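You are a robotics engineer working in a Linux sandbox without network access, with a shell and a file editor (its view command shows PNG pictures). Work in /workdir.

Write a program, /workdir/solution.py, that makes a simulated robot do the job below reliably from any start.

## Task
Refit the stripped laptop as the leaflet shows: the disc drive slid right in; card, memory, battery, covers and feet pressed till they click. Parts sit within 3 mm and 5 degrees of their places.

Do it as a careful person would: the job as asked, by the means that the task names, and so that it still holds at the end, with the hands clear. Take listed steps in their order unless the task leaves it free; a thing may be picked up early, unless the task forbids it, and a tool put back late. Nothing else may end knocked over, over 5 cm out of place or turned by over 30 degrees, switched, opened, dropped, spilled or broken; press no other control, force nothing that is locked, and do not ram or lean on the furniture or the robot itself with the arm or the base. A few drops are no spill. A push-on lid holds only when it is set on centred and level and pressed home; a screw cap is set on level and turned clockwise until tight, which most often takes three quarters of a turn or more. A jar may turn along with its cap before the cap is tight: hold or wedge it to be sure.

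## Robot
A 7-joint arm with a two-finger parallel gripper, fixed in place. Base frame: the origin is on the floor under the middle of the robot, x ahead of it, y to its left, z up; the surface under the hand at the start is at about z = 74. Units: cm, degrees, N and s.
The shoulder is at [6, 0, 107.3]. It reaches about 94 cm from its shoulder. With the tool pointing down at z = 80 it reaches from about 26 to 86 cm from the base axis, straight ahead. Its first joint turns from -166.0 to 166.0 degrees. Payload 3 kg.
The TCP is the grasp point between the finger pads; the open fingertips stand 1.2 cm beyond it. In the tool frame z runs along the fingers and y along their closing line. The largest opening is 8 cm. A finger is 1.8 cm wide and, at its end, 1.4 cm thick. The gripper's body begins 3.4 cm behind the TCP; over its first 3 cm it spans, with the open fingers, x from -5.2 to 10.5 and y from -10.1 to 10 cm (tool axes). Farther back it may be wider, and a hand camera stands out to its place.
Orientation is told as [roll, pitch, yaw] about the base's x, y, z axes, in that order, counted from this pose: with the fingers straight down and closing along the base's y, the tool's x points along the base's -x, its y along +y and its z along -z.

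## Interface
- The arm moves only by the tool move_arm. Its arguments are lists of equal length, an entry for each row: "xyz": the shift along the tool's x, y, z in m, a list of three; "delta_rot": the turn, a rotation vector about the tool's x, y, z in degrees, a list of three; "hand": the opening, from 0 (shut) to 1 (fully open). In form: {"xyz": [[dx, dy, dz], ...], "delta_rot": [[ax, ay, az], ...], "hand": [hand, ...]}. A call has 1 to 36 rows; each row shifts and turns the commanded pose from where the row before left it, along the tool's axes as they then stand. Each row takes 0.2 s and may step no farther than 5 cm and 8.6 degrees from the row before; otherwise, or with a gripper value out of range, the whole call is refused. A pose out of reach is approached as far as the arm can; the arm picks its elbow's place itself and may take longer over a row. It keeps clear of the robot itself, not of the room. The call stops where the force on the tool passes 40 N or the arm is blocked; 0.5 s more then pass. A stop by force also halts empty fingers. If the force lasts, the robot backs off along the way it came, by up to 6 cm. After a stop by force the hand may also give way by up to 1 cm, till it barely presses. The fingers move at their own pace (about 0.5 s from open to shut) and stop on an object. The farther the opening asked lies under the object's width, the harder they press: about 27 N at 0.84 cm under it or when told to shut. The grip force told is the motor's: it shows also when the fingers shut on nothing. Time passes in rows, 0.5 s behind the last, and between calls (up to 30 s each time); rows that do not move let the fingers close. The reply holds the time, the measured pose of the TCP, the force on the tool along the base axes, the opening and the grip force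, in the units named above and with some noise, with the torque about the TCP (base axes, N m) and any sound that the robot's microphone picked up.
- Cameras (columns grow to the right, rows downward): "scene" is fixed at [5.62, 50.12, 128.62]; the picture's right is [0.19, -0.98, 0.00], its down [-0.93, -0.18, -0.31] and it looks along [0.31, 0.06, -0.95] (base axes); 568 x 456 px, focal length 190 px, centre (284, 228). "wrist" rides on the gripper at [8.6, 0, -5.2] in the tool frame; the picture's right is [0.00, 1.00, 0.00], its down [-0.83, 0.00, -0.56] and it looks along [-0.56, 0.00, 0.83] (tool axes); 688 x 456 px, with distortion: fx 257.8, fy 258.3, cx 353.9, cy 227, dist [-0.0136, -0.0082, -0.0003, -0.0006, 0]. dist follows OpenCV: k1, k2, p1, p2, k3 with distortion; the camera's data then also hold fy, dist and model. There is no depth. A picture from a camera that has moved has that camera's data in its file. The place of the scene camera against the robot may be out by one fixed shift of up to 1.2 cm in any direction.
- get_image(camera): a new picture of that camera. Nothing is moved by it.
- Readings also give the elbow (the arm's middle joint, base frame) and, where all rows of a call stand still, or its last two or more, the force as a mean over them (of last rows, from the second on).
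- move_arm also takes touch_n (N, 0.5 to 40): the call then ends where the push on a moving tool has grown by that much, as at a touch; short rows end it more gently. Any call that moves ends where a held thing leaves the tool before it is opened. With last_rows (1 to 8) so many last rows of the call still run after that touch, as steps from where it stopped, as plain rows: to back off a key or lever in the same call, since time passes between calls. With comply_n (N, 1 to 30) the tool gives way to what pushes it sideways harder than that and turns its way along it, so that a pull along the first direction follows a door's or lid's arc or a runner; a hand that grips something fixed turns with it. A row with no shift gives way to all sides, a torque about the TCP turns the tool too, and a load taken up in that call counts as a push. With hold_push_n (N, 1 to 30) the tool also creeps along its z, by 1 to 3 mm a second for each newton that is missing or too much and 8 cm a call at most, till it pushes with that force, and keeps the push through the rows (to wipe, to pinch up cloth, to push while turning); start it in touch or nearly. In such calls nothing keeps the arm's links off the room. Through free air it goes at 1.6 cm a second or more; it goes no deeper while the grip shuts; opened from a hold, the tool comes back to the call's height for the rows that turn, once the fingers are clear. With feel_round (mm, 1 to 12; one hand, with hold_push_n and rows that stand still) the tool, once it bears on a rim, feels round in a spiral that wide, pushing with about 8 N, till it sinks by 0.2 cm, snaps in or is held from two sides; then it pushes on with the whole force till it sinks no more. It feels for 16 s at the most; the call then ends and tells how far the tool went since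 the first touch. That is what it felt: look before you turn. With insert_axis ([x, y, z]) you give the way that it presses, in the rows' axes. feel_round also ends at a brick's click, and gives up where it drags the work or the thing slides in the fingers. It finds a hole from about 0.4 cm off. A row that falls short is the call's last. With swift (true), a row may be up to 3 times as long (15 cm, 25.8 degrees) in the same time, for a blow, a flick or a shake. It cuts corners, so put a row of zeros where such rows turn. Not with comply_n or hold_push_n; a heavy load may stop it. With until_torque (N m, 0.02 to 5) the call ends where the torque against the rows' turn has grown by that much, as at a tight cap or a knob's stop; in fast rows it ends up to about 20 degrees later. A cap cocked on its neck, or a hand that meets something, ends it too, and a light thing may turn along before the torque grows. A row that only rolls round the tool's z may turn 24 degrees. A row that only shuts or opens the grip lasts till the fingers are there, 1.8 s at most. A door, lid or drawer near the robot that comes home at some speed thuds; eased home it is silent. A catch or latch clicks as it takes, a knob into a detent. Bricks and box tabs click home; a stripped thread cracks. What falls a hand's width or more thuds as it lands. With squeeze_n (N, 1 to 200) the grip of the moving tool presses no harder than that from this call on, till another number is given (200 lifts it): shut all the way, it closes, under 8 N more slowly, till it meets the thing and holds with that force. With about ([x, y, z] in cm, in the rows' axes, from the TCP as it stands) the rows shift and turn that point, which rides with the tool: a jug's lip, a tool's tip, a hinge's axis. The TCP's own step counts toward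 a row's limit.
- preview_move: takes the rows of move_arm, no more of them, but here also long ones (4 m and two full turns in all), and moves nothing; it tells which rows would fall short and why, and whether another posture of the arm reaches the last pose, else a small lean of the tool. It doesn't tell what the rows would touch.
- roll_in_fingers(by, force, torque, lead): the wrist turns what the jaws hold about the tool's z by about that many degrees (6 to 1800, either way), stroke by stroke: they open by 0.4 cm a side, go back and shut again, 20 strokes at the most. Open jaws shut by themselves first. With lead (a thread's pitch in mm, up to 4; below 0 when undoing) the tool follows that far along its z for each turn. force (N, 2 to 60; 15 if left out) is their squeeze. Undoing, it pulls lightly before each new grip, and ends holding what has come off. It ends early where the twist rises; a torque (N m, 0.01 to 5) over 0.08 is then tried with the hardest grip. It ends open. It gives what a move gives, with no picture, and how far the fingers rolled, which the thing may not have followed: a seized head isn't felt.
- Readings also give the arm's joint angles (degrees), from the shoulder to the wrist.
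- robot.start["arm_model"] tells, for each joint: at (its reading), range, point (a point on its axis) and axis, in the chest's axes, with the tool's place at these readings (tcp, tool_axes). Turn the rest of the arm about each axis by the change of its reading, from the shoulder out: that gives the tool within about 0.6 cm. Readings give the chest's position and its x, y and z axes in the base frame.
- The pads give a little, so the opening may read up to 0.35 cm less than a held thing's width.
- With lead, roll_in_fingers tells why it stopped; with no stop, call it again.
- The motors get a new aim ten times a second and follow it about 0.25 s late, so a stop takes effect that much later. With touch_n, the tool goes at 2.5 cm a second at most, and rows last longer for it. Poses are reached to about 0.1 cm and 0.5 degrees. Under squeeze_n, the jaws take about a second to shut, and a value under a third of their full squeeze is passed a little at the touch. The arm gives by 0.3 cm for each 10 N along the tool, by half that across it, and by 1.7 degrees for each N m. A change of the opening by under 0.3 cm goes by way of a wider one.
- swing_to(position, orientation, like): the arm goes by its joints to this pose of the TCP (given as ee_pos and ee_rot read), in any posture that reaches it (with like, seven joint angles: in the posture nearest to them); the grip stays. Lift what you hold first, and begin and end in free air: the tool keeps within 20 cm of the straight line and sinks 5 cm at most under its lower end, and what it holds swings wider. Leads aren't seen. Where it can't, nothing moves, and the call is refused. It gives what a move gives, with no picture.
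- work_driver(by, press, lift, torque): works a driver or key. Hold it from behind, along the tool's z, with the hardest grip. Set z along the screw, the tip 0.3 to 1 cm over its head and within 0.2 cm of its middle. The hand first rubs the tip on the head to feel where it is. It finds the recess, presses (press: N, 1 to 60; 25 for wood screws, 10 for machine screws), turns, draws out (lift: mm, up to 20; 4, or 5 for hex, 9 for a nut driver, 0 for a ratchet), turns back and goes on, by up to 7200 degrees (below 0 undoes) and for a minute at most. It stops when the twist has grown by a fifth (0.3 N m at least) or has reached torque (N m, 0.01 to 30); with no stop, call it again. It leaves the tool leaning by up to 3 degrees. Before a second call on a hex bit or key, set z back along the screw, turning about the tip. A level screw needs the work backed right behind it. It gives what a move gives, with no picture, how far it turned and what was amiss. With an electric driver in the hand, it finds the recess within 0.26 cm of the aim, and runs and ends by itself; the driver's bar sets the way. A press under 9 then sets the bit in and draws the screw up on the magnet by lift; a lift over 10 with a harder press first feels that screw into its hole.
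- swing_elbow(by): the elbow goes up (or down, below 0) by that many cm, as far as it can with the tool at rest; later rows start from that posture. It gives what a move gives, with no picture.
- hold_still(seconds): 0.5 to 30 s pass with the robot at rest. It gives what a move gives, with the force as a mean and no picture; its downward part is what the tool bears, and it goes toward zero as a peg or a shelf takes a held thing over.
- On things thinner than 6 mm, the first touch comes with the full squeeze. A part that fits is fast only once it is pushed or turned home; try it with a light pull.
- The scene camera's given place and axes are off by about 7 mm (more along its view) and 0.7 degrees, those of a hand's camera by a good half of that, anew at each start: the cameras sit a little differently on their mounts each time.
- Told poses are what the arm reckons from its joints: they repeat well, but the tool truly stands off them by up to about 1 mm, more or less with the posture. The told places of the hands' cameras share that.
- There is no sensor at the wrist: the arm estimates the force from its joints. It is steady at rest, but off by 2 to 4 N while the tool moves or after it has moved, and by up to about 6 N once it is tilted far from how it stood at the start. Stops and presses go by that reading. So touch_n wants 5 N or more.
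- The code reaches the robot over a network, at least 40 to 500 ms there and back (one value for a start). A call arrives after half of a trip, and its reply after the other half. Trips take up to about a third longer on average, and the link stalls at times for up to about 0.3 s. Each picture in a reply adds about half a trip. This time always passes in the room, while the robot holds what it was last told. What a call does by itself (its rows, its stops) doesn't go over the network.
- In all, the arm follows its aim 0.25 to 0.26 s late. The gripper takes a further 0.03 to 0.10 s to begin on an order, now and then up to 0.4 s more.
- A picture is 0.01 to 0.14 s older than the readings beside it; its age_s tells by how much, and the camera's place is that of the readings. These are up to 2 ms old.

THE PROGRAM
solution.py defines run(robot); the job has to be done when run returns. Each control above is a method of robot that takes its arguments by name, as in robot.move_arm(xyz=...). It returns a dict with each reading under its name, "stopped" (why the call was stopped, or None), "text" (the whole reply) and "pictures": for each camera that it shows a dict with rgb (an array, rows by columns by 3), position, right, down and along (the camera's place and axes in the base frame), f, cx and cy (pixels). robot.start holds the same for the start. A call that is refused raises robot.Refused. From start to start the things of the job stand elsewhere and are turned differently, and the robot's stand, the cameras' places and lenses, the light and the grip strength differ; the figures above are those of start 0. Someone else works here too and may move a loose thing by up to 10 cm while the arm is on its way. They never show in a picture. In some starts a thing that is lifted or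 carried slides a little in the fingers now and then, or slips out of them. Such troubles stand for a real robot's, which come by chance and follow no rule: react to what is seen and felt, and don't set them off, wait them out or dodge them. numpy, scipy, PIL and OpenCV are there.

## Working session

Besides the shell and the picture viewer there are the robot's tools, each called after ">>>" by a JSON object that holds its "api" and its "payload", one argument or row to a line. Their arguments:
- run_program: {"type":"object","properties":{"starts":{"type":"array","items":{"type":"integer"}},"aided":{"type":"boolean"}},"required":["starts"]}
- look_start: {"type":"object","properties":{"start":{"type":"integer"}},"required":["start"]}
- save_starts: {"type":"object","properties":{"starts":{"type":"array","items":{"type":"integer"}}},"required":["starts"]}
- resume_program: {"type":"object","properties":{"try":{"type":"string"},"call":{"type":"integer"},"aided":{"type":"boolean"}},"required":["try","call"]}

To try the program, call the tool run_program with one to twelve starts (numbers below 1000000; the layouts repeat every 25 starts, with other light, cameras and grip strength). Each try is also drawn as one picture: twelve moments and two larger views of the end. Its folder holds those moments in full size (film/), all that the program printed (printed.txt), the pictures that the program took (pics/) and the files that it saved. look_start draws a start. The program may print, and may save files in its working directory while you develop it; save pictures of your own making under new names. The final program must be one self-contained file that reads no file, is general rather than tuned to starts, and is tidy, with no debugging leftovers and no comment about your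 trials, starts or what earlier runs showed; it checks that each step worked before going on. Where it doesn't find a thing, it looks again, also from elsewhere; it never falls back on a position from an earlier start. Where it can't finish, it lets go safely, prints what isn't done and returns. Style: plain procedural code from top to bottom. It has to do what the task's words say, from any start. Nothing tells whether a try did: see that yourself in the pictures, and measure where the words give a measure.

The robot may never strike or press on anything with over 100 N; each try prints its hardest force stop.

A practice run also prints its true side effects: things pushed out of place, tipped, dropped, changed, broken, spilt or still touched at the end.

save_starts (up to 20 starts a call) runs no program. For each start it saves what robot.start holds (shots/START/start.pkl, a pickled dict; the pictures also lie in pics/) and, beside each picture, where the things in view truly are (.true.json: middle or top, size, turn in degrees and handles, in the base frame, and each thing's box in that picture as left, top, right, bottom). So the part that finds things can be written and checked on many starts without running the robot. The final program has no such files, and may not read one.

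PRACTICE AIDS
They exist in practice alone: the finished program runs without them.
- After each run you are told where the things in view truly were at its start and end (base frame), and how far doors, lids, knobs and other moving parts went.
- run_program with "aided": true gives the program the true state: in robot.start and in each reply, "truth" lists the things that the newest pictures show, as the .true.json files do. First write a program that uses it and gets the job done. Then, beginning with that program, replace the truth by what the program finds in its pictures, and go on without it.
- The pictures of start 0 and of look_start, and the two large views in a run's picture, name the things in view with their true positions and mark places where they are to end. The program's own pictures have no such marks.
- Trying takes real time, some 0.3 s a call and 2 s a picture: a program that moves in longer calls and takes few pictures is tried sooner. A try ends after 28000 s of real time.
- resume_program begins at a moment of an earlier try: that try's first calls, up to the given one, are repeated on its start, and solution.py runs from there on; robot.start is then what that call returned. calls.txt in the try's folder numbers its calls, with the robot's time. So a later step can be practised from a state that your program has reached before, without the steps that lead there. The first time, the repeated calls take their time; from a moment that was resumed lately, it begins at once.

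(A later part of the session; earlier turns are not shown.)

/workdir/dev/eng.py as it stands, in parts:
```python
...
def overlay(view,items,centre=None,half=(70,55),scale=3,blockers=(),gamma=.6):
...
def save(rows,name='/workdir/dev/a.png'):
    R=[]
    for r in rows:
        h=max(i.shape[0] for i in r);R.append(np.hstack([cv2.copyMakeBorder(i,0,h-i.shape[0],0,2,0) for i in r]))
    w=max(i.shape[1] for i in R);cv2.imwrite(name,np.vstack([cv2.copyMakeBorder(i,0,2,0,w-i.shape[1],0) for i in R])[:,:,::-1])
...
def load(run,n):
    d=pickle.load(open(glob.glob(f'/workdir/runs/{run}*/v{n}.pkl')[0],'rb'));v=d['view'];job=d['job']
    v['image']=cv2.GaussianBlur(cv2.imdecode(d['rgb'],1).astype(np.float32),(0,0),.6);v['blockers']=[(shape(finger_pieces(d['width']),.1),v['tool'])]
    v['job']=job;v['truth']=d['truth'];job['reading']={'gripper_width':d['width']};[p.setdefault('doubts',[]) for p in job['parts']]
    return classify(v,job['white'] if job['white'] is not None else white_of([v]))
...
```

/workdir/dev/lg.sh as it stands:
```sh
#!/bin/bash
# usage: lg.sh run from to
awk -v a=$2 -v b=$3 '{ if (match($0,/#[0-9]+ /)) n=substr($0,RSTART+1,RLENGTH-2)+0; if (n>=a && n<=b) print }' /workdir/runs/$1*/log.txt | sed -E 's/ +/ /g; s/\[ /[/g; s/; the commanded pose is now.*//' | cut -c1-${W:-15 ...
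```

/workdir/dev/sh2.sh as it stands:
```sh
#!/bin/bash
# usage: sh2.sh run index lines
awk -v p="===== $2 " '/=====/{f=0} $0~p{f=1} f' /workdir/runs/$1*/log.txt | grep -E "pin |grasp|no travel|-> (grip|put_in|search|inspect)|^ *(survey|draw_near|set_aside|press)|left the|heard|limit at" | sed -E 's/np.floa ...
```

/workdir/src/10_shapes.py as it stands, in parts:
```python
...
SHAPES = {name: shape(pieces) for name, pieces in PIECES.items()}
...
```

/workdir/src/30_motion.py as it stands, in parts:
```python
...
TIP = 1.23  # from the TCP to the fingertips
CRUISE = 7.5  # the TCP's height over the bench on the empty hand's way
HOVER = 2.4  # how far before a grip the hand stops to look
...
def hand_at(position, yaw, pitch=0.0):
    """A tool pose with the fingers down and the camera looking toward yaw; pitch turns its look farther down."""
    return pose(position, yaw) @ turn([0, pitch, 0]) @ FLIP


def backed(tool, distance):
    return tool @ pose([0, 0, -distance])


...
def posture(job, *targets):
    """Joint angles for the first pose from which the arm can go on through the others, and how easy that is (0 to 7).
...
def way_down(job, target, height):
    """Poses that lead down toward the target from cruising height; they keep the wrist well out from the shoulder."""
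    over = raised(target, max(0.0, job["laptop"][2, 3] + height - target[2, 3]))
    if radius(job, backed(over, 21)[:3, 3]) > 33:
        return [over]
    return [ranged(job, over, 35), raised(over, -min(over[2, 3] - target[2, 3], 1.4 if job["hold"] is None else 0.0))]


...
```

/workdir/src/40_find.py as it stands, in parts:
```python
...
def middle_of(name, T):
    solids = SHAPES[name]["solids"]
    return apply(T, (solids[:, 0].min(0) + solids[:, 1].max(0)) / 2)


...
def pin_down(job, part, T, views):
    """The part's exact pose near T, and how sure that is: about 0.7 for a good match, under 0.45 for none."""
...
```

>>> {"api": "run_program", "payload": {
  "starts": [125,138,145,149,127,133,134,136,137,140,143,150],
  "aided": true
}}

```text
start 125: the program ran to its end; ended at 1795 s after 1099 calls; force stops 2, the hardest at 40 N; side effects: none; picture: runs/039_start125/film.png
truly, at the start (base frame, cm): laptop processor middle [29.7, 22.6, 75.5], turned -56.0 degrees; heat pipe middle [9.5, 80.6, 75.9], turned -45.0 degrees; laptop fan middle [34.5, 16.8, 75.8], turned -45.0 degrees; small solid-state disk middle [45.9, 18.7, 75.7], turned 45.0 degrees; slim disc drive middle [-4.0, 62.6, 76.2], turned -45.0 degrees; wireless card middle [40.7, 12.2, 75.3], turned -48.0 degrees; laptop memory stick middle [36.0, 29.2, 75.4], turned -57.0 degrees; laptop memory stick middle [40.8, 25.2, 75.4], turned -33.0 degrees; long battery pack middle [-15.9, 78.2, 75.2], turned 130.0 degrees; vented bay cover middle [5.2, 72.0, 75.8], turned -49.0 degrees; plain bay cover middle [51.4, 35.6, 75.8], turned -45.0 degrees; push-in foot middle [59.0, 57.1, 74.8], turned 179.0 degrees; push-in foot middle [37.5, 5.7, 74.7], turned -64.0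 degrees; stripped laptop middle [20.9, 47.7, 75.6], turned -45.0 degrees
truly, at the end (base frame, cm): slim disc drive middle [10.8, 52.5, 76.1], turned -45.0 degrees; long battery pack middle [27.2, 54.0, 76.4], turned -45.0 degrees; vented bay cover middle [26.3, 43.8, 77.5], turned -46.0 degrees; plain bay cover middle [20.4, 38.0, 77.5], turned -45.0 degrees; push-in foot middle [36.5, 44.2, 77.5], turned 135.0 degrees; push-in foot middle [17.5, 63.4, 77.5], turned -45.0 degrees; stripped laptop middle [20.8, 47.6, 75.6], turned -45.0 degrees; leaflet middle [42.2, 77.5, 87.3], turned -45.0 degrees
5 memory 241 OK grip FORCE#269 put_ insp:-0,0.01,0.13,0.06,0.61,-0.18 snap pres
10 battery 454 OK grip put_ grip put_ insp:0.5,-0.01,0.98,-1.4,-5,-0.25 grip put_ insp:-0,0.06,0.62,-0.06,-0.2,-0.04 snap pres
12 foot 634 OK grip:False grip:False grip:False grip set_ FORCE#727 grip put_ insp:0.19,0.01,0.11,2.1,-12,0.43 pres insp:0.17,0.03,0.11,1.8,-11,-0.25 grip put_:False set_
fitted 13 clicks 8 calls 1099 t 1794.7 real 1824 L [20.76 47.6  74.09] -45.44

start 138: the program ran to its end; ended at 1089 s after 743 calls; force stops 0; side effects: none; picture: runs/039_start138/film.png
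truly, at the start (base frame, cm): laptop processor middle [47.4, 10.8, 75.5], turned -35.0 degrees; heat pipe middle [27.2, 70.0, 75.9], turned -45.0 degrees; laptop fan middle [52.1, 6.5, 75.8], turned -42.0 degrees; small solid-state disk middle [63.6, 8.1, 75.7], turned 45.0 degrees; slim disc drive middle [13.7, 52.0, 76.2], turned -45.0 degrees; wireless card middle [56.0, 2.6, 74.5], turned -49.0 degrees; laptop memory stick middle [56.2, 19.7, 75.3], turned -58.0 degrees; laptop memory stick middle [59.3, 14.2, 75.4], turned -46.0 degrees; long battery pack middle [8.6, 66.2, 75.2], turned 43.0 degrees; vented bay cover middle [23.8, 61.8, 75.8], turned -45.0 degrees; plain bay cover middle [69.1, 25.0, 75.8], turned -45.0 degrees; push-in foot middle [39.9, 58.2, 74.8], turned 149.0 degrees; push-in foot middle [70.3, 13.8, 75.1], turned 80.0 degrees
truly, at the end (base frame, cm): slim disc drive middle [28.5, 42.1, 76.1], turned -45.0 degrees; long battery pack middle [44.9, 43.5, 76.4], turned -45.0 degrees; vented bay cover middle [43.9, 33.3, 77.5], turned -46.0 degrees; plain bay cover middle [38.0, 27.5, 77.5], turned -45.0 degrees; push-in foot middle [54.1, 33.7, 77.5], turned 134.0 degrees; push-in foot middle [35.2, 52.9, 77.5], turned 135.0 degrees; stripped laptop middle [38.4, 37.1, 75.6], turned -45.0 degrees; leaflet middle [57.0, 63.3, 87.3], turned -47.0 degrees
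12 foot 634 OK sear grip:False sear grip snap put_
fitted 13 clicks 8 calls 743 t 1089.0 real 1401 L [38.51 36.99 74.09] -45.40

start 145: the program ran to its end; ended at 999 s after 703 calls; force stops 0; side effects: none; picture: runs/039_start145/film.png
truly, at the start (base frame, cm): laptop processor middle [51.1, 22.6, 75.5], turned -39.0 degrees; heat pipe middle [30.7, 80.6, 75.9], turned -45.0 degrees; laptop fan middle [55.7, 16.8, 75.8], turned -45.0 degrees; small solid-state disk middle [66.7, 19.1, 75.7], turned 48.0 degrees; slim disc drive middle [15.0, 58.4, 76.2], turned 38.0 degrees; wireless card middle [61.6, 11.4, 75.5], turned -42.0 degrees; laptop memory stick middle [57.7, 28.9, 75.4], turned -42.0 degrees; laptop memory stick middle [65.7, 27.7, 75.0], turned -49.0 degrees; long battery pack middle [9.4, 73.3, 75.2], turned 45.0 degrees; vented bay cover middle [26.5, 72.1, 75.8], turned -45.0 degrees; plain bay cover middle [72.6, 35.6, 75.8], turned -45.0 degrees; push-in foot middle [68.2, 10.6, 74.8], turned -22.0 degrees; push-in foot middle [54.2, 63.1, 74.8], turned -95.0 degrees; stripped laptop middle [42.1, 47.7, 75.6], turned -45.0 degrees
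truly, at the end (base frame, cm): slim disc drive middle [31.9, 52.9, 76.1], turned -45.0 degrees; long battery pack middle [48.3, 54.3, 76.4], turned -45.0 degrees; vented bay cover middle [47.4, 44.1, 77.5], turned -45.0 degrees; plain bay cover middle [41.5, 38.3, 77.5], turned -45.0 degrees; push-in foot middle [57.6, 44.6, 77.5], turned -45.0 degrees; stripped laptop middle [41.9, 48.0, 75.6], turned -45.0 degrees; leaflet middle [71.1, 66.3, 87.3], turned -48.0 degrees
10 battery 473 OK grip SLIP#490 SLIP#492 sear grip slid#519[-0.05, 0.37, -0.02] put_ grip put_ insp:-0,0.04,0.55,0.23,-0.54,0.01 snap pres
fitted 13 clicks 8 calls 703 t 999.1 real 1381 L [41.91 47.91 74.  ] -45.33

start 149: the program ran to its end; ended at 987 s after 682 calls; force stops 0; side effects: none; picture: runs/039_start149/film.png
truly, at the start (base frame, cm): laptop processor middle [39.5, 26.2, 75.5], turned -46.0 degrees; heat pipe middle [20.1, 84.2, 75.9], turned -45.0 degrees; laptop fan middle [45.0, 21.0, 75.8], turned -43.0 degrees; small solid-state disk middle [56.5, 22.3, 75.7], turned 45.0 degrees; slim disc drive middle [6.6, 61.3, 76.2], turned 135.0 degrees; wireless card middle [50.5, 15.5, 75.5], turned -37.0 degrees; laptop memory stick middle [45.7, 31.3, 75.4], turned -37.0 degrees; laptop memory stick middle [53.2, 30.2, 75.3], turned -37.0 degrees; long battery pack middle [-5.5, 76.9, 75.2], turned -177.0 degrees; vented bay cover middle [15.9, 75.6, 75.8], turned -45.0 degrees; plain bay cover middle [62.0, 39.1, 75.8], turned -45.0 degrees; push-in foot middle [55.7, 50.3, 74.8], turned -95.0 degrees; push-in foot middle [65.3, 47.9, 74.8], turned -29.0 degrees; stripped laptop middle [31.5, 51.3, 75.6], turned -45.0 degrees
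truly, at the end (base frame, cm): slim disc drive middle [21.4, 56.4, 76.1], turned -45.0 degrees; long battery pack middle [37.7, 57.8, 76.3], turned -45.0 degrees; vented bay cover middle [36.8, 47.6, 77.5], turned -45.0 degrees; plain bay cover middle [30.9, 41.8, 77.5], turned -45.0 degrees; push-in foot middle [28.0, 67.2, 77.5], turned -45.0 degrees; push-in foot middle [47.0, 48.0, 77.5], turned 135.0 degrees; stripped laptop middle [31.3, 51.4, 75.6], turned -45.0 degrees; leaflet middle [52.6, 75.7, 87.3], turned -50.0 degrees
1 fan 74 OK grip slid#94[-0.0, 0.43, -0.29] put_ insp:-0.02,0.01,-0.1,-1.2,0.2,0.05
fitted 13 clicks 8 calls 682 t 987.1 real 1287 L [31.25 51.39 74.06] -45.29

start 127: the program ran to its end; ended at 1129 s after 712 calls; force stops 0; side effects: none; picture: runs/039_start127/film.png
truly, at the start (base frame, cm): laptop processor middle [31.2, -14.9, 75.5], turned -88.0 degrees; heat pipe middle [58.7, 40.3, 75.9], turned -90.0 degrees; laptop fan middle [31.7, -22.3, 75.8], turned -89.0 degrees; small solid-state disk middle [40.7, -29.2, 75.7], turned 0.0 degrees; slim disc drive middle [35.3, 39.2, 76.2], turned 4.0 degrees; wireless card middle [31.7, -29.4, 75.5], turned -100.0 degrees; laptop memory stick middle [39.7, -15.2, 75.4], turned -89.0 degrees; laptop memory stick middle [40.9, -21.1, 75.4], turned -92.0 degrees; long battery pack middle [36.1, 58.0, 75.3], turned 63.0 degrees; vented bay cover middle [50.0, 37.1, 75.8], turned -87.0 degrees; plain bay cover middle [56.5, -21.2, 75.8], turned -90.0 degrees; push-in foot middle [62.2, 8.6, 74.8], turned 87.0 degrees; push-in foot middle [60.4, 14.2, 74.8], turned 19.0 degrees; stripped laptop middle [43.5, 9.0, 75.6], turned -90.0 degrees; leaflet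 middle [76.5, 0.2, 87.3], turned -88.0 degrees
truly, at the end (base frame, cm): slim disc drive middle [39.8, 19.6, 76.1], turned -90.0 degrees; long battery pack middle [52.6, 9.1, 76.3], turned -91.0 degrees; vented bay cover middle [44.6, 2.5, 77.5], turned -90.0 degrees; plain bay cover middle [36.4, 2.5, 77.5], turned -90.0 degrees; push-in foot middle [52.2, -4.4, 77.5], turned 90.0 degrees; stripped laptop middle [43.4, 9.1, 75.6], turned -90.0 degrees; leaflet middle [76.5, 0.2, 87.3], turned -88.0 degrees
11 foot 607 OK sear grip snap put_
fitted 13 clicks 8 calls 712 t 1128.6 real 1439 L [43.49  9.01 74.02] -89.56

start 133: the program ran to its end; ended at 971 s after 683 calls; force stops 2, the hardest at 40 N; side effects: none; picture: runs/039_start133/film.png
truly, at the start (base frame, cm): laptop processor middle [44.4, 15.5, 75.5], turned -52.0 degrees; heat pipe middle [23.7, 73.6, 75.9], turned -45.0 degrees; laptop fan middle [48.6, 9.8, 75.8], turned -45.0 degrees; small solid-state disk middle [60.0, 11.7, 75.7], turned 45.0 degrees; slim disc drive middle [6.8, 54.3, 76.2], turned 144.0 degrees; wireless card middle [54.0, 4.4, 75.5], turned -55.0 degrees; laptop memory stick middle [54.7, 24.9, 75.0], turned -61.0 degrees; laptop memory stick middle [57.4, 19.6, 75.2], turned -47.0 degrees; long battery pack middle [2.9, 72.3, 75.2], turned 39.0 degrees; vented bay cover middle [19.4, 65.0, 75.8], turned -45.0 degrees; plain bay cover middle [65.9, 28.3, 75.8], turned -48.0 degrees; push-in foot middle [36.2, 17.4, 74.8], turned -94.0 degrees; push-in foot middle [58.7, 1.7, 74.8], turned -40.0 degrees; stripped laptop middle [35.0, 40.7, 75.6], turned -45.0 degrees
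truly, at the end (base frame, cm): slim disc drive middle [24.8, 45.7, 76.1], turned -45.0 degrees; long battery pack middle [41.3, 47.3, 76.4], turned -45.0 degrees; vented bay cover middle [40.3, 37.0, 77.5], turned -45.0 degrees; plain bay cover middle [34.5, 31.2, 77.5], turned -45.0 degrees; push-in foot middle [50.5, 37.5, 77.5], turned 135.0 degrees; push-in foot middle [31.5, 56.6, 77.5], turned 135.0 degrees; stripped laptop middle [34.8, 40.8, 75.6], turned -45.0 degrees; leaflet middle [58.5, 66.8, 87.3], turned -50.0 degrees
7 drive 320 OK line FORCE#365 FORCE#366 line star push
fitted 13 clicks 8 calls 683 t 970.5 real 1333 L [34.83 40.79 74.04] -45.44

start 134: the program ran to its end; ended at 944 s after 674 calls; force stops 2, the hardest at 40 N; side effects: none; picture: runs/039_start134/film.png
truly, at the start (base frame, cm): laptop processor middle [33.2, 18.3, 75.5], turned -47.0 degrees; heat pipe middle [13.0, 77.1, 75.9], turned -45.0 degrees; laptop fan middle [38.1, 13.8, 75.8], turned -40.0 degrees; small solid-state disk middle [49.4, 15.2, 75.7], turned 45.0 degrees; slim disc drive middle [1.4, 56.9, 76.2], turned -137.0 degrees; wireless card middle [43.3, 8.0, 75.5], turned -45.0 degrees; laptop memory stick middle [42.1, 26.6, 75.4], turned -55.0 degrees; laptop memory stick middle [46.2, 23.3, 75.2], turned -44.0 degrees; long battery pack middle [-15.4, 73.6, 75.3], turned -48.0 degrees; vented bay cover middle [8.8, 68.5, 75.8], turned -45.0 degrees; plain bay cover middle [54.9, 32.0, 75.8], turned -45.0 degrees; push-in foot middle [44.1, 44.5, 74.8], turned -74.0 degrees; push-in foot middle [66.4, 42.6, 74.8], turned 6.0 degrees; stripped laptop middle [24.4, 44.2, 75.6], turned -45.0 degrees; leaflet middle [50.2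, 67.0, 87.3], turned -42.0 degrees
truly, at the end (base frame, cm): slim disc drive middle [14.2, 49.2, 76.1], turned -45.0 degrees; long battery pack middle [30.6, 50.7, 76.4], turned -45.0 degrees; vented bay cover middle [29.6, 40.5, 77.5], turned -45.0 degrees; plain bay cover middle [23.8, 34.7, 77.5], turned -45.0 degrees; push-in foot middle [20.9, 60.1, 77.5], turned -45.0 degrees; push-in foot middle [39.9, 40.9, 77.5], turned -45.0 degrees; stripped laptop middle [24.1, 44.3, 75.6], turned -45.0 degrees; leaflet middle [50.2, 67.0, 87.3], turned -42.0 degrees
7 drive 326 OK FORCE#341 FORCE#342 line line star push
fitted 13 clicks 8 calls 674 t 943.8 real 1287 L [24.15 44.25 73.98] -45.22

start 136: the program ran to its end; ended at 1162 s after 727 calls; force stops 0; side effects: none; picture: runs/039_start136/film.png
truly, at the start (base frame, cm): laptop processor middle [33.6, -19.7, 75.1], turned -86.0 degrees; heat pipe middle [58.7, 35.3, 75.9], turned -90.0 degrees; laptop fan middle [31.3, -27.5, 75.8], turned -90.0 degrees; small solid-state disk middle [40.7, -34.2, 75.7], turned 0.0 degrees; slim disc drive middle [33.8, 33.5, 76.2], turned -95.0 degrees; wireless card middle [31.5, -33.6, 75.1], turned -91.0 degrees; laptop memory stick middle [41.9, -19.9, 75.4], turned -87.0 degrees; laptop memory stick middle [39.4, -26.6, 75.4], turned -88.0 degrees; long battery pack middle [38.2, 49.6, 75.2], turned 153.0 degrees; vented bay cover middle [49.7, 32.2, 75.8], turned -90.0 degrees; plain bay cover middle [56.5, -26.2, 75.8], turned -90.0 degrees; push-in foot middle [47.9, -27.7, 75.1], turned -163.0 degrees; push-in foot middle [67.0, -19.2, 74.8], turned -141.0 degrees; stripped laptop middle [43.5, 4.0, 75.6], turned -90.0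 degrees; leaflet middle [80.7, -4.1, 87.3], turned -93.0 degrees
truly, at the end (base frame, cm): slim disc drive middle [39.9, 14.7, 76.1], turned -90.0 degrees; long battery pack middle [52.5, 4.1, 76.4], turned -90.0 degrees; vented bay cover middle [44.6, -2.4, 77.5], turned -90.0 degrees; plain bay cover middle [36.4, -2.4, 77.5], turned -90.0 degrees; push-in foot middle [52.3, 17.6, 77.5], turned -90.0 degrees; push-in foot middle [52.1, -9.4, 77.5], turned -92.0 degrees; stripped laptop middle [43.4, 4.2, 75.6], turned -90.0 degrees; leaflet middle [80.7, -4.1, 87.3], turned -93.0 degrees
11 foot 569 OK grip:False sear grip:False grip:False grip snap put_
fitted 13 clicks 8 calls 727 t 1161.1 real 1429 L [43.35  4.14 73.98] -90.27

start 137: the program ran to its end; ended at 844 s after 637 calls; force stops 0; side effects: none; picture: runs/039_start137/film.png
truly, at the start (base frame, cm): laptop processor middle [46.9, 18.6, 75.5], turned -45.0 degrees; heat pipe middle [27.2, 77.1, 75.9], turned -45.0 degrees; laptop fan middle [52.2, 13.3, 75.8], turned -45.0 degrees; small solid-state disk middle [63.6, 15.2, 75.7], turned 45.0 degrees; slim disc drive middle [13.7, 59.1, 76.2], turned -45.0 degrees; wireless card middle [58.8, 9.1, 75.1], turned -43.0 degrees; laptop memory stick middle [52.5, 23.8, 75.4], turned -33.0 degrees; laptop memory stick middle [60.7, 22.4, 75.3], turned -53.0 degrees; long battery pack middle [2.7, 81.5, 74.9], turned 37.0 degrees; vented bay cover middle [23.7, 68.8, 75.8], turned -47.0 degrees; plain bay cover middle [69.1, 32.0, 75.8], turned -45.0 degrees; push-in foot middle [50.0, 54.7, 74.8], turned 10.0 degrees; push-in foot middle [52.0, 5.5, 74.8], turned 86.0 degrees; stripped laptop middle [38.5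, 44.2, 75.6], turned -45.0 degrees
truly, at the end (base frame, cm): slim disc drive middle [28.4, 49.2, 76.1], turned -45.0 degrees; long battery pack middle [44.7, 50.7, 76.4], turned -45.0 degrees; vented bay cover middle [43.8, 40.4, 77.5], turned -45.0 degrees; plain bay cover middle [37.9, 34.7, 77.5], turned -45.0 degrees; push-in foot middle [54.0, 40.9, 77.5], turned -46.0 degrees; push-in foot middle [35.1, 60.1, 77.5], turned 135.0 degrees; stripped laptop middle [38.3, 44.3, 75.6], turned -45.0 degrees; leaflet middle [66.8, 62.5, 87.3], turned -54.0 degrees
fitted 13 clicks 8 calls 637 t 843.8 real 1197 L [38.37 44.22 74.03] -45.33

start 140: the program ran to its end; ended at 876 s after 677 calls; force stops 0; side effects: none; picture: runs/039_start140/film.png
truly, at the start (base frame, cm): laptop processor middle [11.5, -40.2, 75.5], turned -136.0 degrees; heat pipe middle [70.0, -20.1, 75.9], turned -135.0 degrees; laptop fan middle [6.2, -45.1, 75.8], turned -135.0 degrees; small solid-state disk middle [8.1, -56.5, 75.7], turned -45.0 degrees; slim disc drive middle [52.0, -6.6, 76.2], turned -135.0 degrees; wireless card middle [1.7, -50.7, 75.5], turned -131.0 degrees; laptop memory stick middle [17.1, -45.2, 75.4], turned -132.0 degrees; laptop memory stick middle [13.6, -51.1, 75.4], turned -135.0 degrees; long battery pack middle [70.5, 8.8, 74.9], turned 138.0 degrees; vented bay cover middle [61.4, -15.9, 75.8], turned -135.0 degrees; plain bay cover middle [24.5, -61.0, 75.8], turned -135.0 degrees; push-in foot middle [37.8, -52.4, 74.8], turned 34.0 degrees; push-in foot middle [18.7, -28.5, 74.8], turned -174.0 degrees; stripped laptop middle [37.1, -31.5, 75.6], turned -135.0 degrees
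truly, at the end (base frame, cm): slim disc drive middle [42.2, -21.4, 76.1], turned -135.0 degrees; long battery pack middle [43.6, -37.8, 76.5], turned -136.0 degrees; vented bay cover middle [33.4, -36.8, 77.5], turned -135.0 degrees; plain bay cover middle [27.6, -30.9, 77.5], turned -135.0 degrees; push-in foot middle [53.0, -28.1, 77.5], turned -135.0 degrees; push-in foot middle [33.8, -47.0, 77.5], turned 46.0 degrees; stripped laptop middle [37.3, -31.3, 75.6], turned -135.0 degrees; leaflet middle [61.4, -56.7, 87.3], turned -133.0 degrees
10 battery 467 OK grip SLIP#491 put_:False sear grip put_ grip put_ insp:-0.01,0.01,0.61,0.21,-0.09,-0.28 snap pres
fitted 13 clicks 8 calls 677 t 875.7 real 1225 L [ 37.24 -31.33  74.04] -135.11

start 143: the program ran to its end; ended at 1031 s after 661 calls; force stops 1, the hardest at 40 N; side effects: none; picture: runs/039_start143/film.png
truly, at the start (base frame, cm): laptop processor middle [39.8, 18.3, 75.5], turned -38.0 degrees; heat pipe middle [20.1, 77.1, 75.9], turned -45.0 degrees; laptop fan middle [45.1, 13.3, 75.8], turned -45.0 degrees; small solid-state disk middle [56.3, 15.5, 75.7], turned 44.0 degrees; slim disc drive middle [3.0, 56.5, 76.2], turned -62.0 degrees; wireless card middle [48.7, 9.7, 74.5], turned -48.0 degrees; laptop memory stick middle [46.5, 25.2, 75.4], turned -45.0 degrees; laptop memory stick middle [51.3, 21.4, 75.4], turned -39.0 degrees; long battery pack middle [-4.8, 77.3, 75.1], turned -164.0 degrees; vented bay cover middle [15.3, 67.8, 75.8], turned -47.0 degrees; plain bay cover middle [62.0, 32.0, 75.8], turned -45.0 degrees; push-in foot middle [69.6, 45.9, 74.8], turned 145.0 degrees; push-in foot middle [49.6, 57.4, 74.8], turned -92.0 degrees; stripped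 laptop middle [31.5, 44.2, 75.6], turned -45.0 degrees
truly, at the end (base frame, cm): slim disc drive middle [21.3, 49.2, 76.1], turned -45.0 degrees; long battery pack middle [37.8, 50.6, 76.3], turned -46.0 degrees; vented bay cover middle [36.7, 40.3, 77.5], turned -46.0 degrees; plain bay cover middle [30.9, 34.6, 77.5], turned -45.0 degrees; push-in foot middle [47.0, 40.7, 77.5], turned -46.0 degrees; push-in foot middle [28.1, 60.0, 77.5], turned -44.0 degrees; stripped laptop middle [31.2, 44.2, 75.6], turned -45.0 degrees; leaflet middle [57.1, 72.4, 87.3], turned -43.0 degrees
7 drive 317 OK FORCE#334 line star push
9 plain cover 434 OK grip slid#453[0.0, 0.38, -0.46] snap put_
fitted 13 clicks 8 calls 661 t 1030.7 real 1289 L [31.34 44.14 74.07] -45.44

start 150: the program ran to its end; ended at 1495 s after 1107 calls; force stops 0; side effects: none; picture: runs/039_start150/film.png
truly, at the start (base frame, cm): laptop processor middle [29.7, 22.6, 75.5], turned -56.0 degrees; heat pipe middle [9.5, 80.6, 75.9], turned -45.0 degrees; laptop fan middle [34.5, 16.8, 75.8], turned -45.0 degrees; small solid-state disk middle [45.9, 18.7, 75.7], turned 45.0 degrees; slim disc drive middle [-4.0, 62.6, 76.2], turned -45.0 degrees; wireless card middle [40.7, 12.2, 75.3], turned -48.0 degrees; laptop memory stick middle [36.0, 29.2, 75.4], turned -57.0 degrees; laptop memory stick middle [40.8, 25.2, 75.4], turned -33.0 degrees; long battery pack middle [-15.9, 78.2, 75.2], turned 130.0 degrees; vented bay cover middle [5.2, 72.0, 75.8], turned -49.0 degrees; plain bay cover middle [51.4, 35.6, 75.8], turned -45.0 degrees; push-in foot middle [59.0, 57.1, 74.8], turned 179.0 degrees; push-in foot middle [37.5, 5.7, 74.7], turned -64.0 degrees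; stripped laptop middle [20.9, 47.7, 75.6], turned -45.0 degrees; leaflet middle [42.2, 77.5, 87.3], turned -45.0 degrees
truly, at the end (base frame, cm): slim disc drive middle [10.7, 52.7, 76.1], turned -45.0 degrees; long battery pack middle [27.2, 54.3, 76.5], turned -45.0 degrees; vented bay cover middle [26.2, 44.0, 77.5], turned -45.0 degrees; plain bay cover middle [20.4, 38.2, 77.5], turned -45.0 degrees; push-in foot middle [36.4, 44.5, 77.5], turned 133.0 degrees; push-in foot middle [17.4, 63.6, 77.5], turned -46.0 degrees; stripped laptop middle [20.7, 47.8, 75.6], turned -45.0 degrees; leaflet middle [42.2, 77.5, 87.3], turned -45.0 degrees
11 foot 576 OK grip snap pop put_ insp:-0,0.04,-0.06,2.1,1,-0.77 snap pres
12 foot 631 OK grip:False grip:False grip:False grip:False grip:False grip:False grip:False grip slid#745[1.16, -0.69, 6.67] set_ grip put_ insp:-0.06,-0,-0.05,1.7,1.4,1 pres
fitted 13 clicks 8 calls 1107 t 1494.6 real 1712 L [20.68 47.83 74.02] -45.28
```

```bash
cd /workdir && dev/sh2.sh 039_start150 12 75 | cut -c1-90; grep -A400 "===== 12" runs/039_start150/log.txt | grep -A2 "ease_in" | head -8 | cut -c1-100
```

```text
 pin foot ([41.77 -17.77 -0.14 -0.05 0.08 160.76],0.65) (v635,v638)
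grasp ((0, (0.0), (0.0)), '[41.77 -17.77 1.71 0.05 -0.08 -19.24]', 3.2, 'lift', (0.0))
-> grip False
 pin foot ([41.78 -17.75 -0.2 -0.02 0.16 162.87],0.63) (v648,v651)
grasp ((0, (0.0), (0.0)), '[41.78 -17.75 1.65 0.02 -0.16 -17.13]', 3.2, 'lift', (0.0))
-> grip False
 pin foot ([41.78 -17.77 -0.14 0.05 -0.02 161.3 ],0.63) (v661,v664)
grasp ((0, (0.0), (0.0)), '[41.78 -17.77 1.71 -0.05 0.02 -18.7 ]', 3.2, 'lift', (0.0))
-> grip False
 pin foot ([41.78 -17.76 -0.19 -0.07 0.07 163.18],0.63) (v674,v677)
grasp ((0, (0.0), (0.0)), '[41.78 -17.76 1.66 0.07 -0.07 -16.82]', 3.2, 'lift', (0.0))
-> grip False
 pin foot ([41.78 -17.73 -0.21 -0.06 0.07 163.19],0.64) (v687,v690)
grasp ((0, (0.0), (0.0)), '[41.78 -17.73 1.64 0.06 -0.07 -16.81]', 3.2, 'lift', (0.0))
-> grip False
 pin foot ([41.79 -17.8 -0.15 0.04 -0.03 160.94],0.62) (v700,v703)
grasp ((0, (0.0), (0.0)), '[41.79 -17.8 1.7 -0.04 0.03 -19.06]', 3.2, 'lift', (0.0))
-> grip False
 pin foot ([41.77 -17.77 -0.14 0.07 0.05 161.47],0.66) (v713,v716)
grasp ((0, (0.0), (0.0)), '[41.77 -17.76 1.71 -0.07 -0.05 -18.53]', 3.2, 'lift', (0.0))
-> grip False
 pin foot ([41.79 -17.75 -0.17 -0.1 0.07 163.3 ],0.62) (v726,v729)
grasp ((0, (0.0), (0.0)), '[41.79 -17.75 1.68 0.1 -0.07 -16.7 ]', 3.2, 'lift', (0.0))
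-> grip True
set_aside foot
 pin foot ([-28.24 -8.2 2.13 -89.82 0.02 178.99],0.58) (v759,v762)
grasp ((1, (0.0), (0.0)), '[-28.28 -10.33 2.75 0.02 59.82 -91.01]', 4.2, 'lift', (0.0))
-> grip True
-> put_in True
 pin foot ([-13.55 8.76 2.68 0.27 -0.03 0.4 ],0.50) (v897,v900)
-> inspect [-0.06 -0. -0.05 1.72 1.45 1.04]
press foot 0.45
 pin foot ([-13.55 8.82 2.69 0.09 -0.06 0.3 ],0.46) (v921,v924)
-> inspect [-0.06 0.05 -0.04 1.57 0.07 0.48]
 pin foot ([-13.59 8.77 4.32 -0.1 0.09 0.79],0.62) (v927,v930)
grasp ((0, (0.0), (0.0)), '[-14.49 8.76 4.84 0.11 46.91 -179.17]', 3.2, 'lift', None)
-> grip True
-> put_in False
set_aside foot
 pin foot ([-26.19 -9.57 2.67 0.32 89.63 149.69],0.61) (v967,v970)
grasp None
 pin foot ([-23.31 -9.64 2.68 0.46 89.44 148.63],0.51) (v979,v982)
 pin foot ([-24.85 -9.86 1.45 -0.18 90.04 54.91],0.46) (v986,v989)
 pin foot ([-23.35 -9.61 2.56 -0.33 89.77 148.5 ],0.58) (v986,v989)
 pin foot ([-16.5 -5.63 1.38 0.14 0. 89.2 ],0.61) (v986,v989)
 pin foot ([-23.35 -9.61 2.56 -0.32 89.77 148.5 ],0.58) (v986,v989)
 survey -25
 pin foot ([7.87 -23.45 0.05 -0.07 0. 144.1 ],0.46) 
 pin foot ([7.01 -23.77 2.63 -0. 89.98 48.04],0.48) 
 pin foot ([7.01 -23.77 2.63 -0.01 89.99 48.06],0.48) 
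 pin foot ([-12.73 -12.35 4.41 -0.19 90. 153.44],0.46) 
 pin foot ([-23.36 -9.64 2.7 -0.36 89.98 147.3 ],0.63) 
 pin foot ([-23.36 -9.64 2.7 -0.36 89.98 147.29],0.63) 
 pin foot ([-14.09 -12.45 4.33 -0.02 89.82 63.68],0.47) 
 survey 25
 pin foot ([26.09 -24.49 1.36 0. 89.96 144.77],0.52) 
 pin foot ([26.05 -23.34 1.78 -0.04 -0. 54.55],0.52) 
 pin foot ([25.79 -23.53 1.29 0.05 -0. 54.61],0.51) 
 pin foot ([5.28 -24.47 2.73 0.01 90.01 -178.06],0.50) 
 pin foot ([-23.35 -9.63 2.68 -0.17 89.94 148.27],0.69) 
 pin foot ([5.28 -24.47 2.73 0.01 90.01 -178.06],0.50) 
 pin foot ([-24.7 -20.89 2.67 0.03 89.96 90.54],0.47) 
 pin foot ([25.5 -24.1 2.61 -0.02 90. 54.46],0.48) 
 pin foot ([-23.35 -9.63 2.68 -0.16 89.93 148.3 ],0.69) 
 pin foot ([32.09 -22.89 2.6 0.02 89.91 -171.26],0.45) 
 -> search True
 pin foot ([-23.29 -9.64 2.69 0.1 89.95 148.43],0.48) (v1043,v1046)
grasp ((0, (0.0), (0.0)), '[-25.1 -8.53 3.59 0.07 42.95 148.39]', 3.2, 'lift', None)
-> grip True
-> put_in False
set_aside foot
 pin foot ([-27.11 -9.02 1.46 -0.06 -0.35 149.72],0.59) (v1076,v1079)
grasp ((0, (0.0), (0.0)), '[-27.1 -9.02 3.31 -0.06 -0.35 149.72]', 3.2, 'lift', (0.0))
-> grip True
 #1100 mo t1487 [-13.48 8.79 4.55 -0.2 -1.4 179.98] F [-3.9 2.7 4.8] w 1.3 ('heard', 'snap
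  ease_in [ 41.7  -17.66   1.68   0.1   -0.07 -16.72] (np.float64(1.2546803260890584),) left -0.03
  #743 mo t973 [ 41.69 -17.63   1.64   0.     0.   -16.6 ] F [-3.6 -0.1  2.5] w 1.48
-> grip True
--
  ease_in [-28.07  -9.06   2.85   0.05  -6.6  179.67] (0.55,) left 0.37
  #753 mo t989 [-28.11  -9.05   3.23   0.1   -6.8  179.61] F [-2.1  1.3  3.7] w 1.48
  #754 mo t990 [-28.08  -9.05   3.15   0.1   -6.8  179.61] F [-2.1  0.4  3.1] w 1.98
--
```

```bash
cd /workdir && W=110 dev/lg.sh 039_start150 640 645 | tail -4;  W=130 dev/lg.sh 039_start150 744 746; awk '/v759,v762/{f=1} /v897/{f=0} f' runs/039_start150/log.txt | grep -E "held|ease_in" | cut -c1-130 | sed 's/np.float64//g' | head -12; cat > /tmp/a.py <<'E'
exec(open('/workdir/dev/eng.py').read())
run='039_start150';have=sorted(int(os.path.basename(f)[1:-4]) for f in glob.glob(f'runs/{run}/v*.pkl'))
ims=[]
for n in [635,638,[k for k in have if k>638][0],745]:
    v=load(run,n);job=v['job'];T=job['parts'][12]['pose'] if job['hold'] is None else v['tool']@job['hold']
    ims.append(overlay(v,[(SHAPES['foot'],T)],T[:3,3],(50,45),3))
print([t for t in v['truth'] if 'foot' in t['name']], job['laptop'][:3,3])
v=load(run,638);print([t for t in v['truth'] if 'foot' in t['name']],middle_of('foot',load(run,648)['job']['parts'][12]['pose']))
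save([ims])
E
python3 /tmp/a.py
```

```text
 -> refit ([41.8 -17.85 -0.14 -0.05 0.08 160.79],0.28)
-> grip False
locate foot
 #644 mo t846 [43.59 -15.2 7.57 -0. -0.1 -19.4 ] F [-3.4 0.4 1. ] w 3.23
#744 mo t974 [41.65 -17.65 3.64 -0. -0.1 -16.6 ] F [-1.3 -0.1 -0.2] w 1.48
held [-1.14 0.03 -1.13 -0.05 6.6 -0. ] yaw -179.7 s 0.61 at [40.57 -17.3 2.52 0.2 -6.67 163.68] v745 True
set_aside foot
 #746 mo t978 [43.43 -15.07 7.1 0.1 -0.2 -16.8 ] F [-2. -0.6 0.7] w 1.48
  ease_in [-28.28 -10.4    2.75   0.02  59.82 -90.88] ((0.8),) left 0.18
held [-0.56 -0.   -2.37 -0.02 28.57  0.  ] yaw 90.3 s 0.88 at [-28.31  -8.29   4.14  88.43  -0.01  -0.51] v775 True
  held [-0.59  0.03 -2.37  0.07 28.29  0.  ] yaw 90.1 s 0.57 at [-13.49   8.84   5.69  -0.12   0.13  -0.12] v783 True
  held [-0.6   0.03 -2.38  0.13 28.68 -0.  ] yaw 90.0 s 0.57 at [-13.48   8.8    5.66   0.58   0.18  -0.26] v797 True
  held [-0.61  0.03 -2.38 -0.   28.56 -0.  ] yaw 90.2 s 0.66 at [-13.49   8.8    3.63  -0.02   0.31   0.06] v799 True
  held [-0.62  0.03 -2.38 -0.02 29.03  0.  ] yaw 90.2 s 0.57 at [-13.55   8.75   5.67   0.66   0.2   -0.1 ] v814 True
  ease_in [-13.53   9.41   5.1    0.02 -29.03 -90.24] (0.8, (-0.28)) left 0.43
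  held [-0.61  0.03 -2.36 -0.02 28.2  -0.  ] yaw 90.2 s 0.71 at [-13.45   8.87   3.6   -0.64   0.18  -0.08] v820 True
  held [-0.62  0.03 -2.36 -0.07 28.03 -0.  ] yaw 90.3 s 0.60 at [-13.55   8.78   5.62  -0.34   0.18  -0.09] v835 True
  ease_in [-13.53   9.36   5.1    0.07 -28.03 -90.3 ] (0.8, (-0.28)) left 0.45
  held [-0.61  0.03 -2.35 -0.01 28.12 -0.  ] yaw 90.2 s 0.77 at [-13.53   8.78   3.59  -0.17   0.16   0.12] v843 True
  held [-0.63  0.02 -2.35 -0.03 28.37  0.  ] yaw 90.2 s 0.67 at [-13.56   8.83   5.62   0.28   0.32  -0.06] v858 True
[{'name': 'push-in foot', 'centre': [36.4, 44.4, 77.5], 'size': [2.4, 1.4, 1.6], 'yaw': 133.0, 'tilt': 0, 'foot_top_z': [76.7, 78.3]}, {'name': 'push-in foot', 'centre': [37.5, 5.7, 76.7], 'size': [2.4, 1.4, 1.6], 'yaw': -62.0, 'tilt': 90, 'foot_top_z': [76.0, 77.4]}] [20.68 47.86 74.04]
[{'name': 'push-in foot', 'centre': [36.4, 44.4, 77.5], 'size': [2.4, 1.4, 1.6], 'yaw': 133.0, 'tilt': 0, 'foot_top_z': [76.7, 78.3]}, {'name': 'push-in foot', 'centre': [37.5, 5.7, 74.7], 'size': [2.4, 1.4, 1.6], 'yaw': -64.0, 'tilt': 90, 'foot_top_z': [74.0, 75.4]}] [37.43  5.67 74.7 ]
```

View /workdir/dev/a.png

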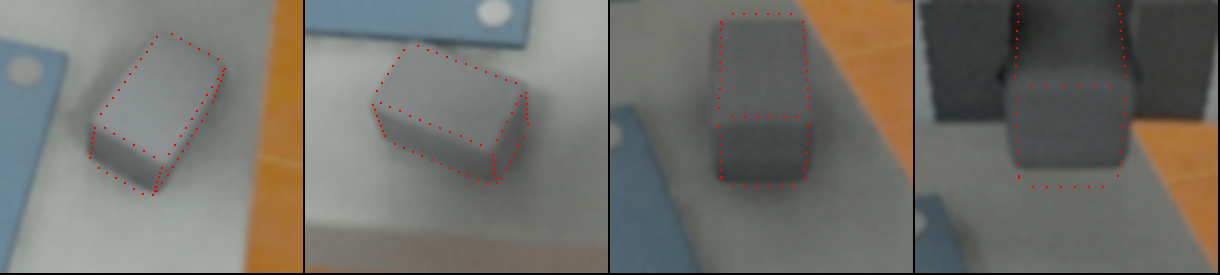

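```bash
cd /workdir && dev/sh2.sh 039_start125 12 200 | grep -v "pin" | tail -n +7 | cut -c1-100 | head -42; cat > /tmp/a.py <<'E'
exec(open('/workdir/dev/eng.py').read())
run='039_start150'
vs=[load(run,k) for k in (967,970)];job=vs[0]['job'];p=job['parts'][12]
T,s=pin_down(job,p,p['pose'],vs)
for yaw in range(0,360,30):
    o=[]
    for pitch in (-35,35,43,50):
        t=job['laptop']@backed(hand_at([-27.3,-9,2.7],yaw,pitch),TIP);h=backed(t,HOVER);q,e=posture(job,*way_down(job,h,CRUISE),h,t);o.append(round(e,1))
    print(yaw,*o,None if q is None else q.round())
E
python3 /tmp/a.py
```

```text
grasp ((0, (0.0), (0.0)), '[41.67 -17.55 1.66 0.1 0.02 -16.54]', 3.2, 'lift', (0.0))
-> grip True
set_aside foot
grasp ((1, (0.0), (0.0)), '[-27.35 -10.42 2.79 -0.44 59.92 -89.78]', 4.2, 'lift', (0.0))
 #727 mo t1169 [-27.34 -10.44 2.85 -0.12 60. -89.88] F [1.5 -1.9 2.4] w 2.8 ('stopped in row 1', 'th
-> grip True
-> put_in True
-> inspect [0.19 0.01 0.11 2.1 -11.72 0.43]
press foot 0.45
-> inspect [0.17 0.03 0.11 1.76 -11.36 -0.25]
grasp ((0, (0.0), (0.0)), '[-14.37 8.84 4.75 0. 46.98 178.57]', 3.2, 'lift', None)
-> grip True
-> put_in False
set_aside foot
grasp None
 survey -25
 survey 25
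 -> search True
 survey -25
 -> search True
grasp ((0, (0.0), (0.0)), '[-24.57 -9.69 3.23 0.2 -0.15 157.92]', 3.2, 'lift', (0.0))
-> grip True
 #1092 mo t1785 [-13.56 8.79 4.47 0.1 -0.9 -179.86] F [-4. 0.1 0.3] w 1.3 ('heard', 'snap')
-> put_in True
0 6.6 6.6 6.6 6.6 [120.  32. -25. 124. 119.  42.  39.]
30 4.0 7.0 7.0 7.0 [ 88.  35.   0. 114.  77.  50.  41.]
60 0.0 7.0 7.0 7.0 [86. 45.  0. 95. 50. 71. 40.]
90 0.0 7.0 7.0 7.0 [88. 59.  0. 67. 32. 94. 34.]
120 6.5 7.0 6.1 0.0 None
150 6.2 7.0 0.0 0.0 None
180 7.0 7.0 7.0 0.0 None
210 7.0 7.0 7.0 7.0 [113.  54.   0.  76. -37.  87. -36.]
240 7.0 7.0 7.0 7.0 [114.  41.   0. 102. -57.  64. -41.]
270 7.0 7.0 7.0 7.0 [110.  33.   0. 118. -87.  44. -40.]
300 7.0 6.7 7.0 7.0 [ 103.   29.    0.  123. -129.   28.  -28.]
330 7.0 6.1 6.1 3.1 [  38.   52.   55.  123. -158.   26.  -66.]
```

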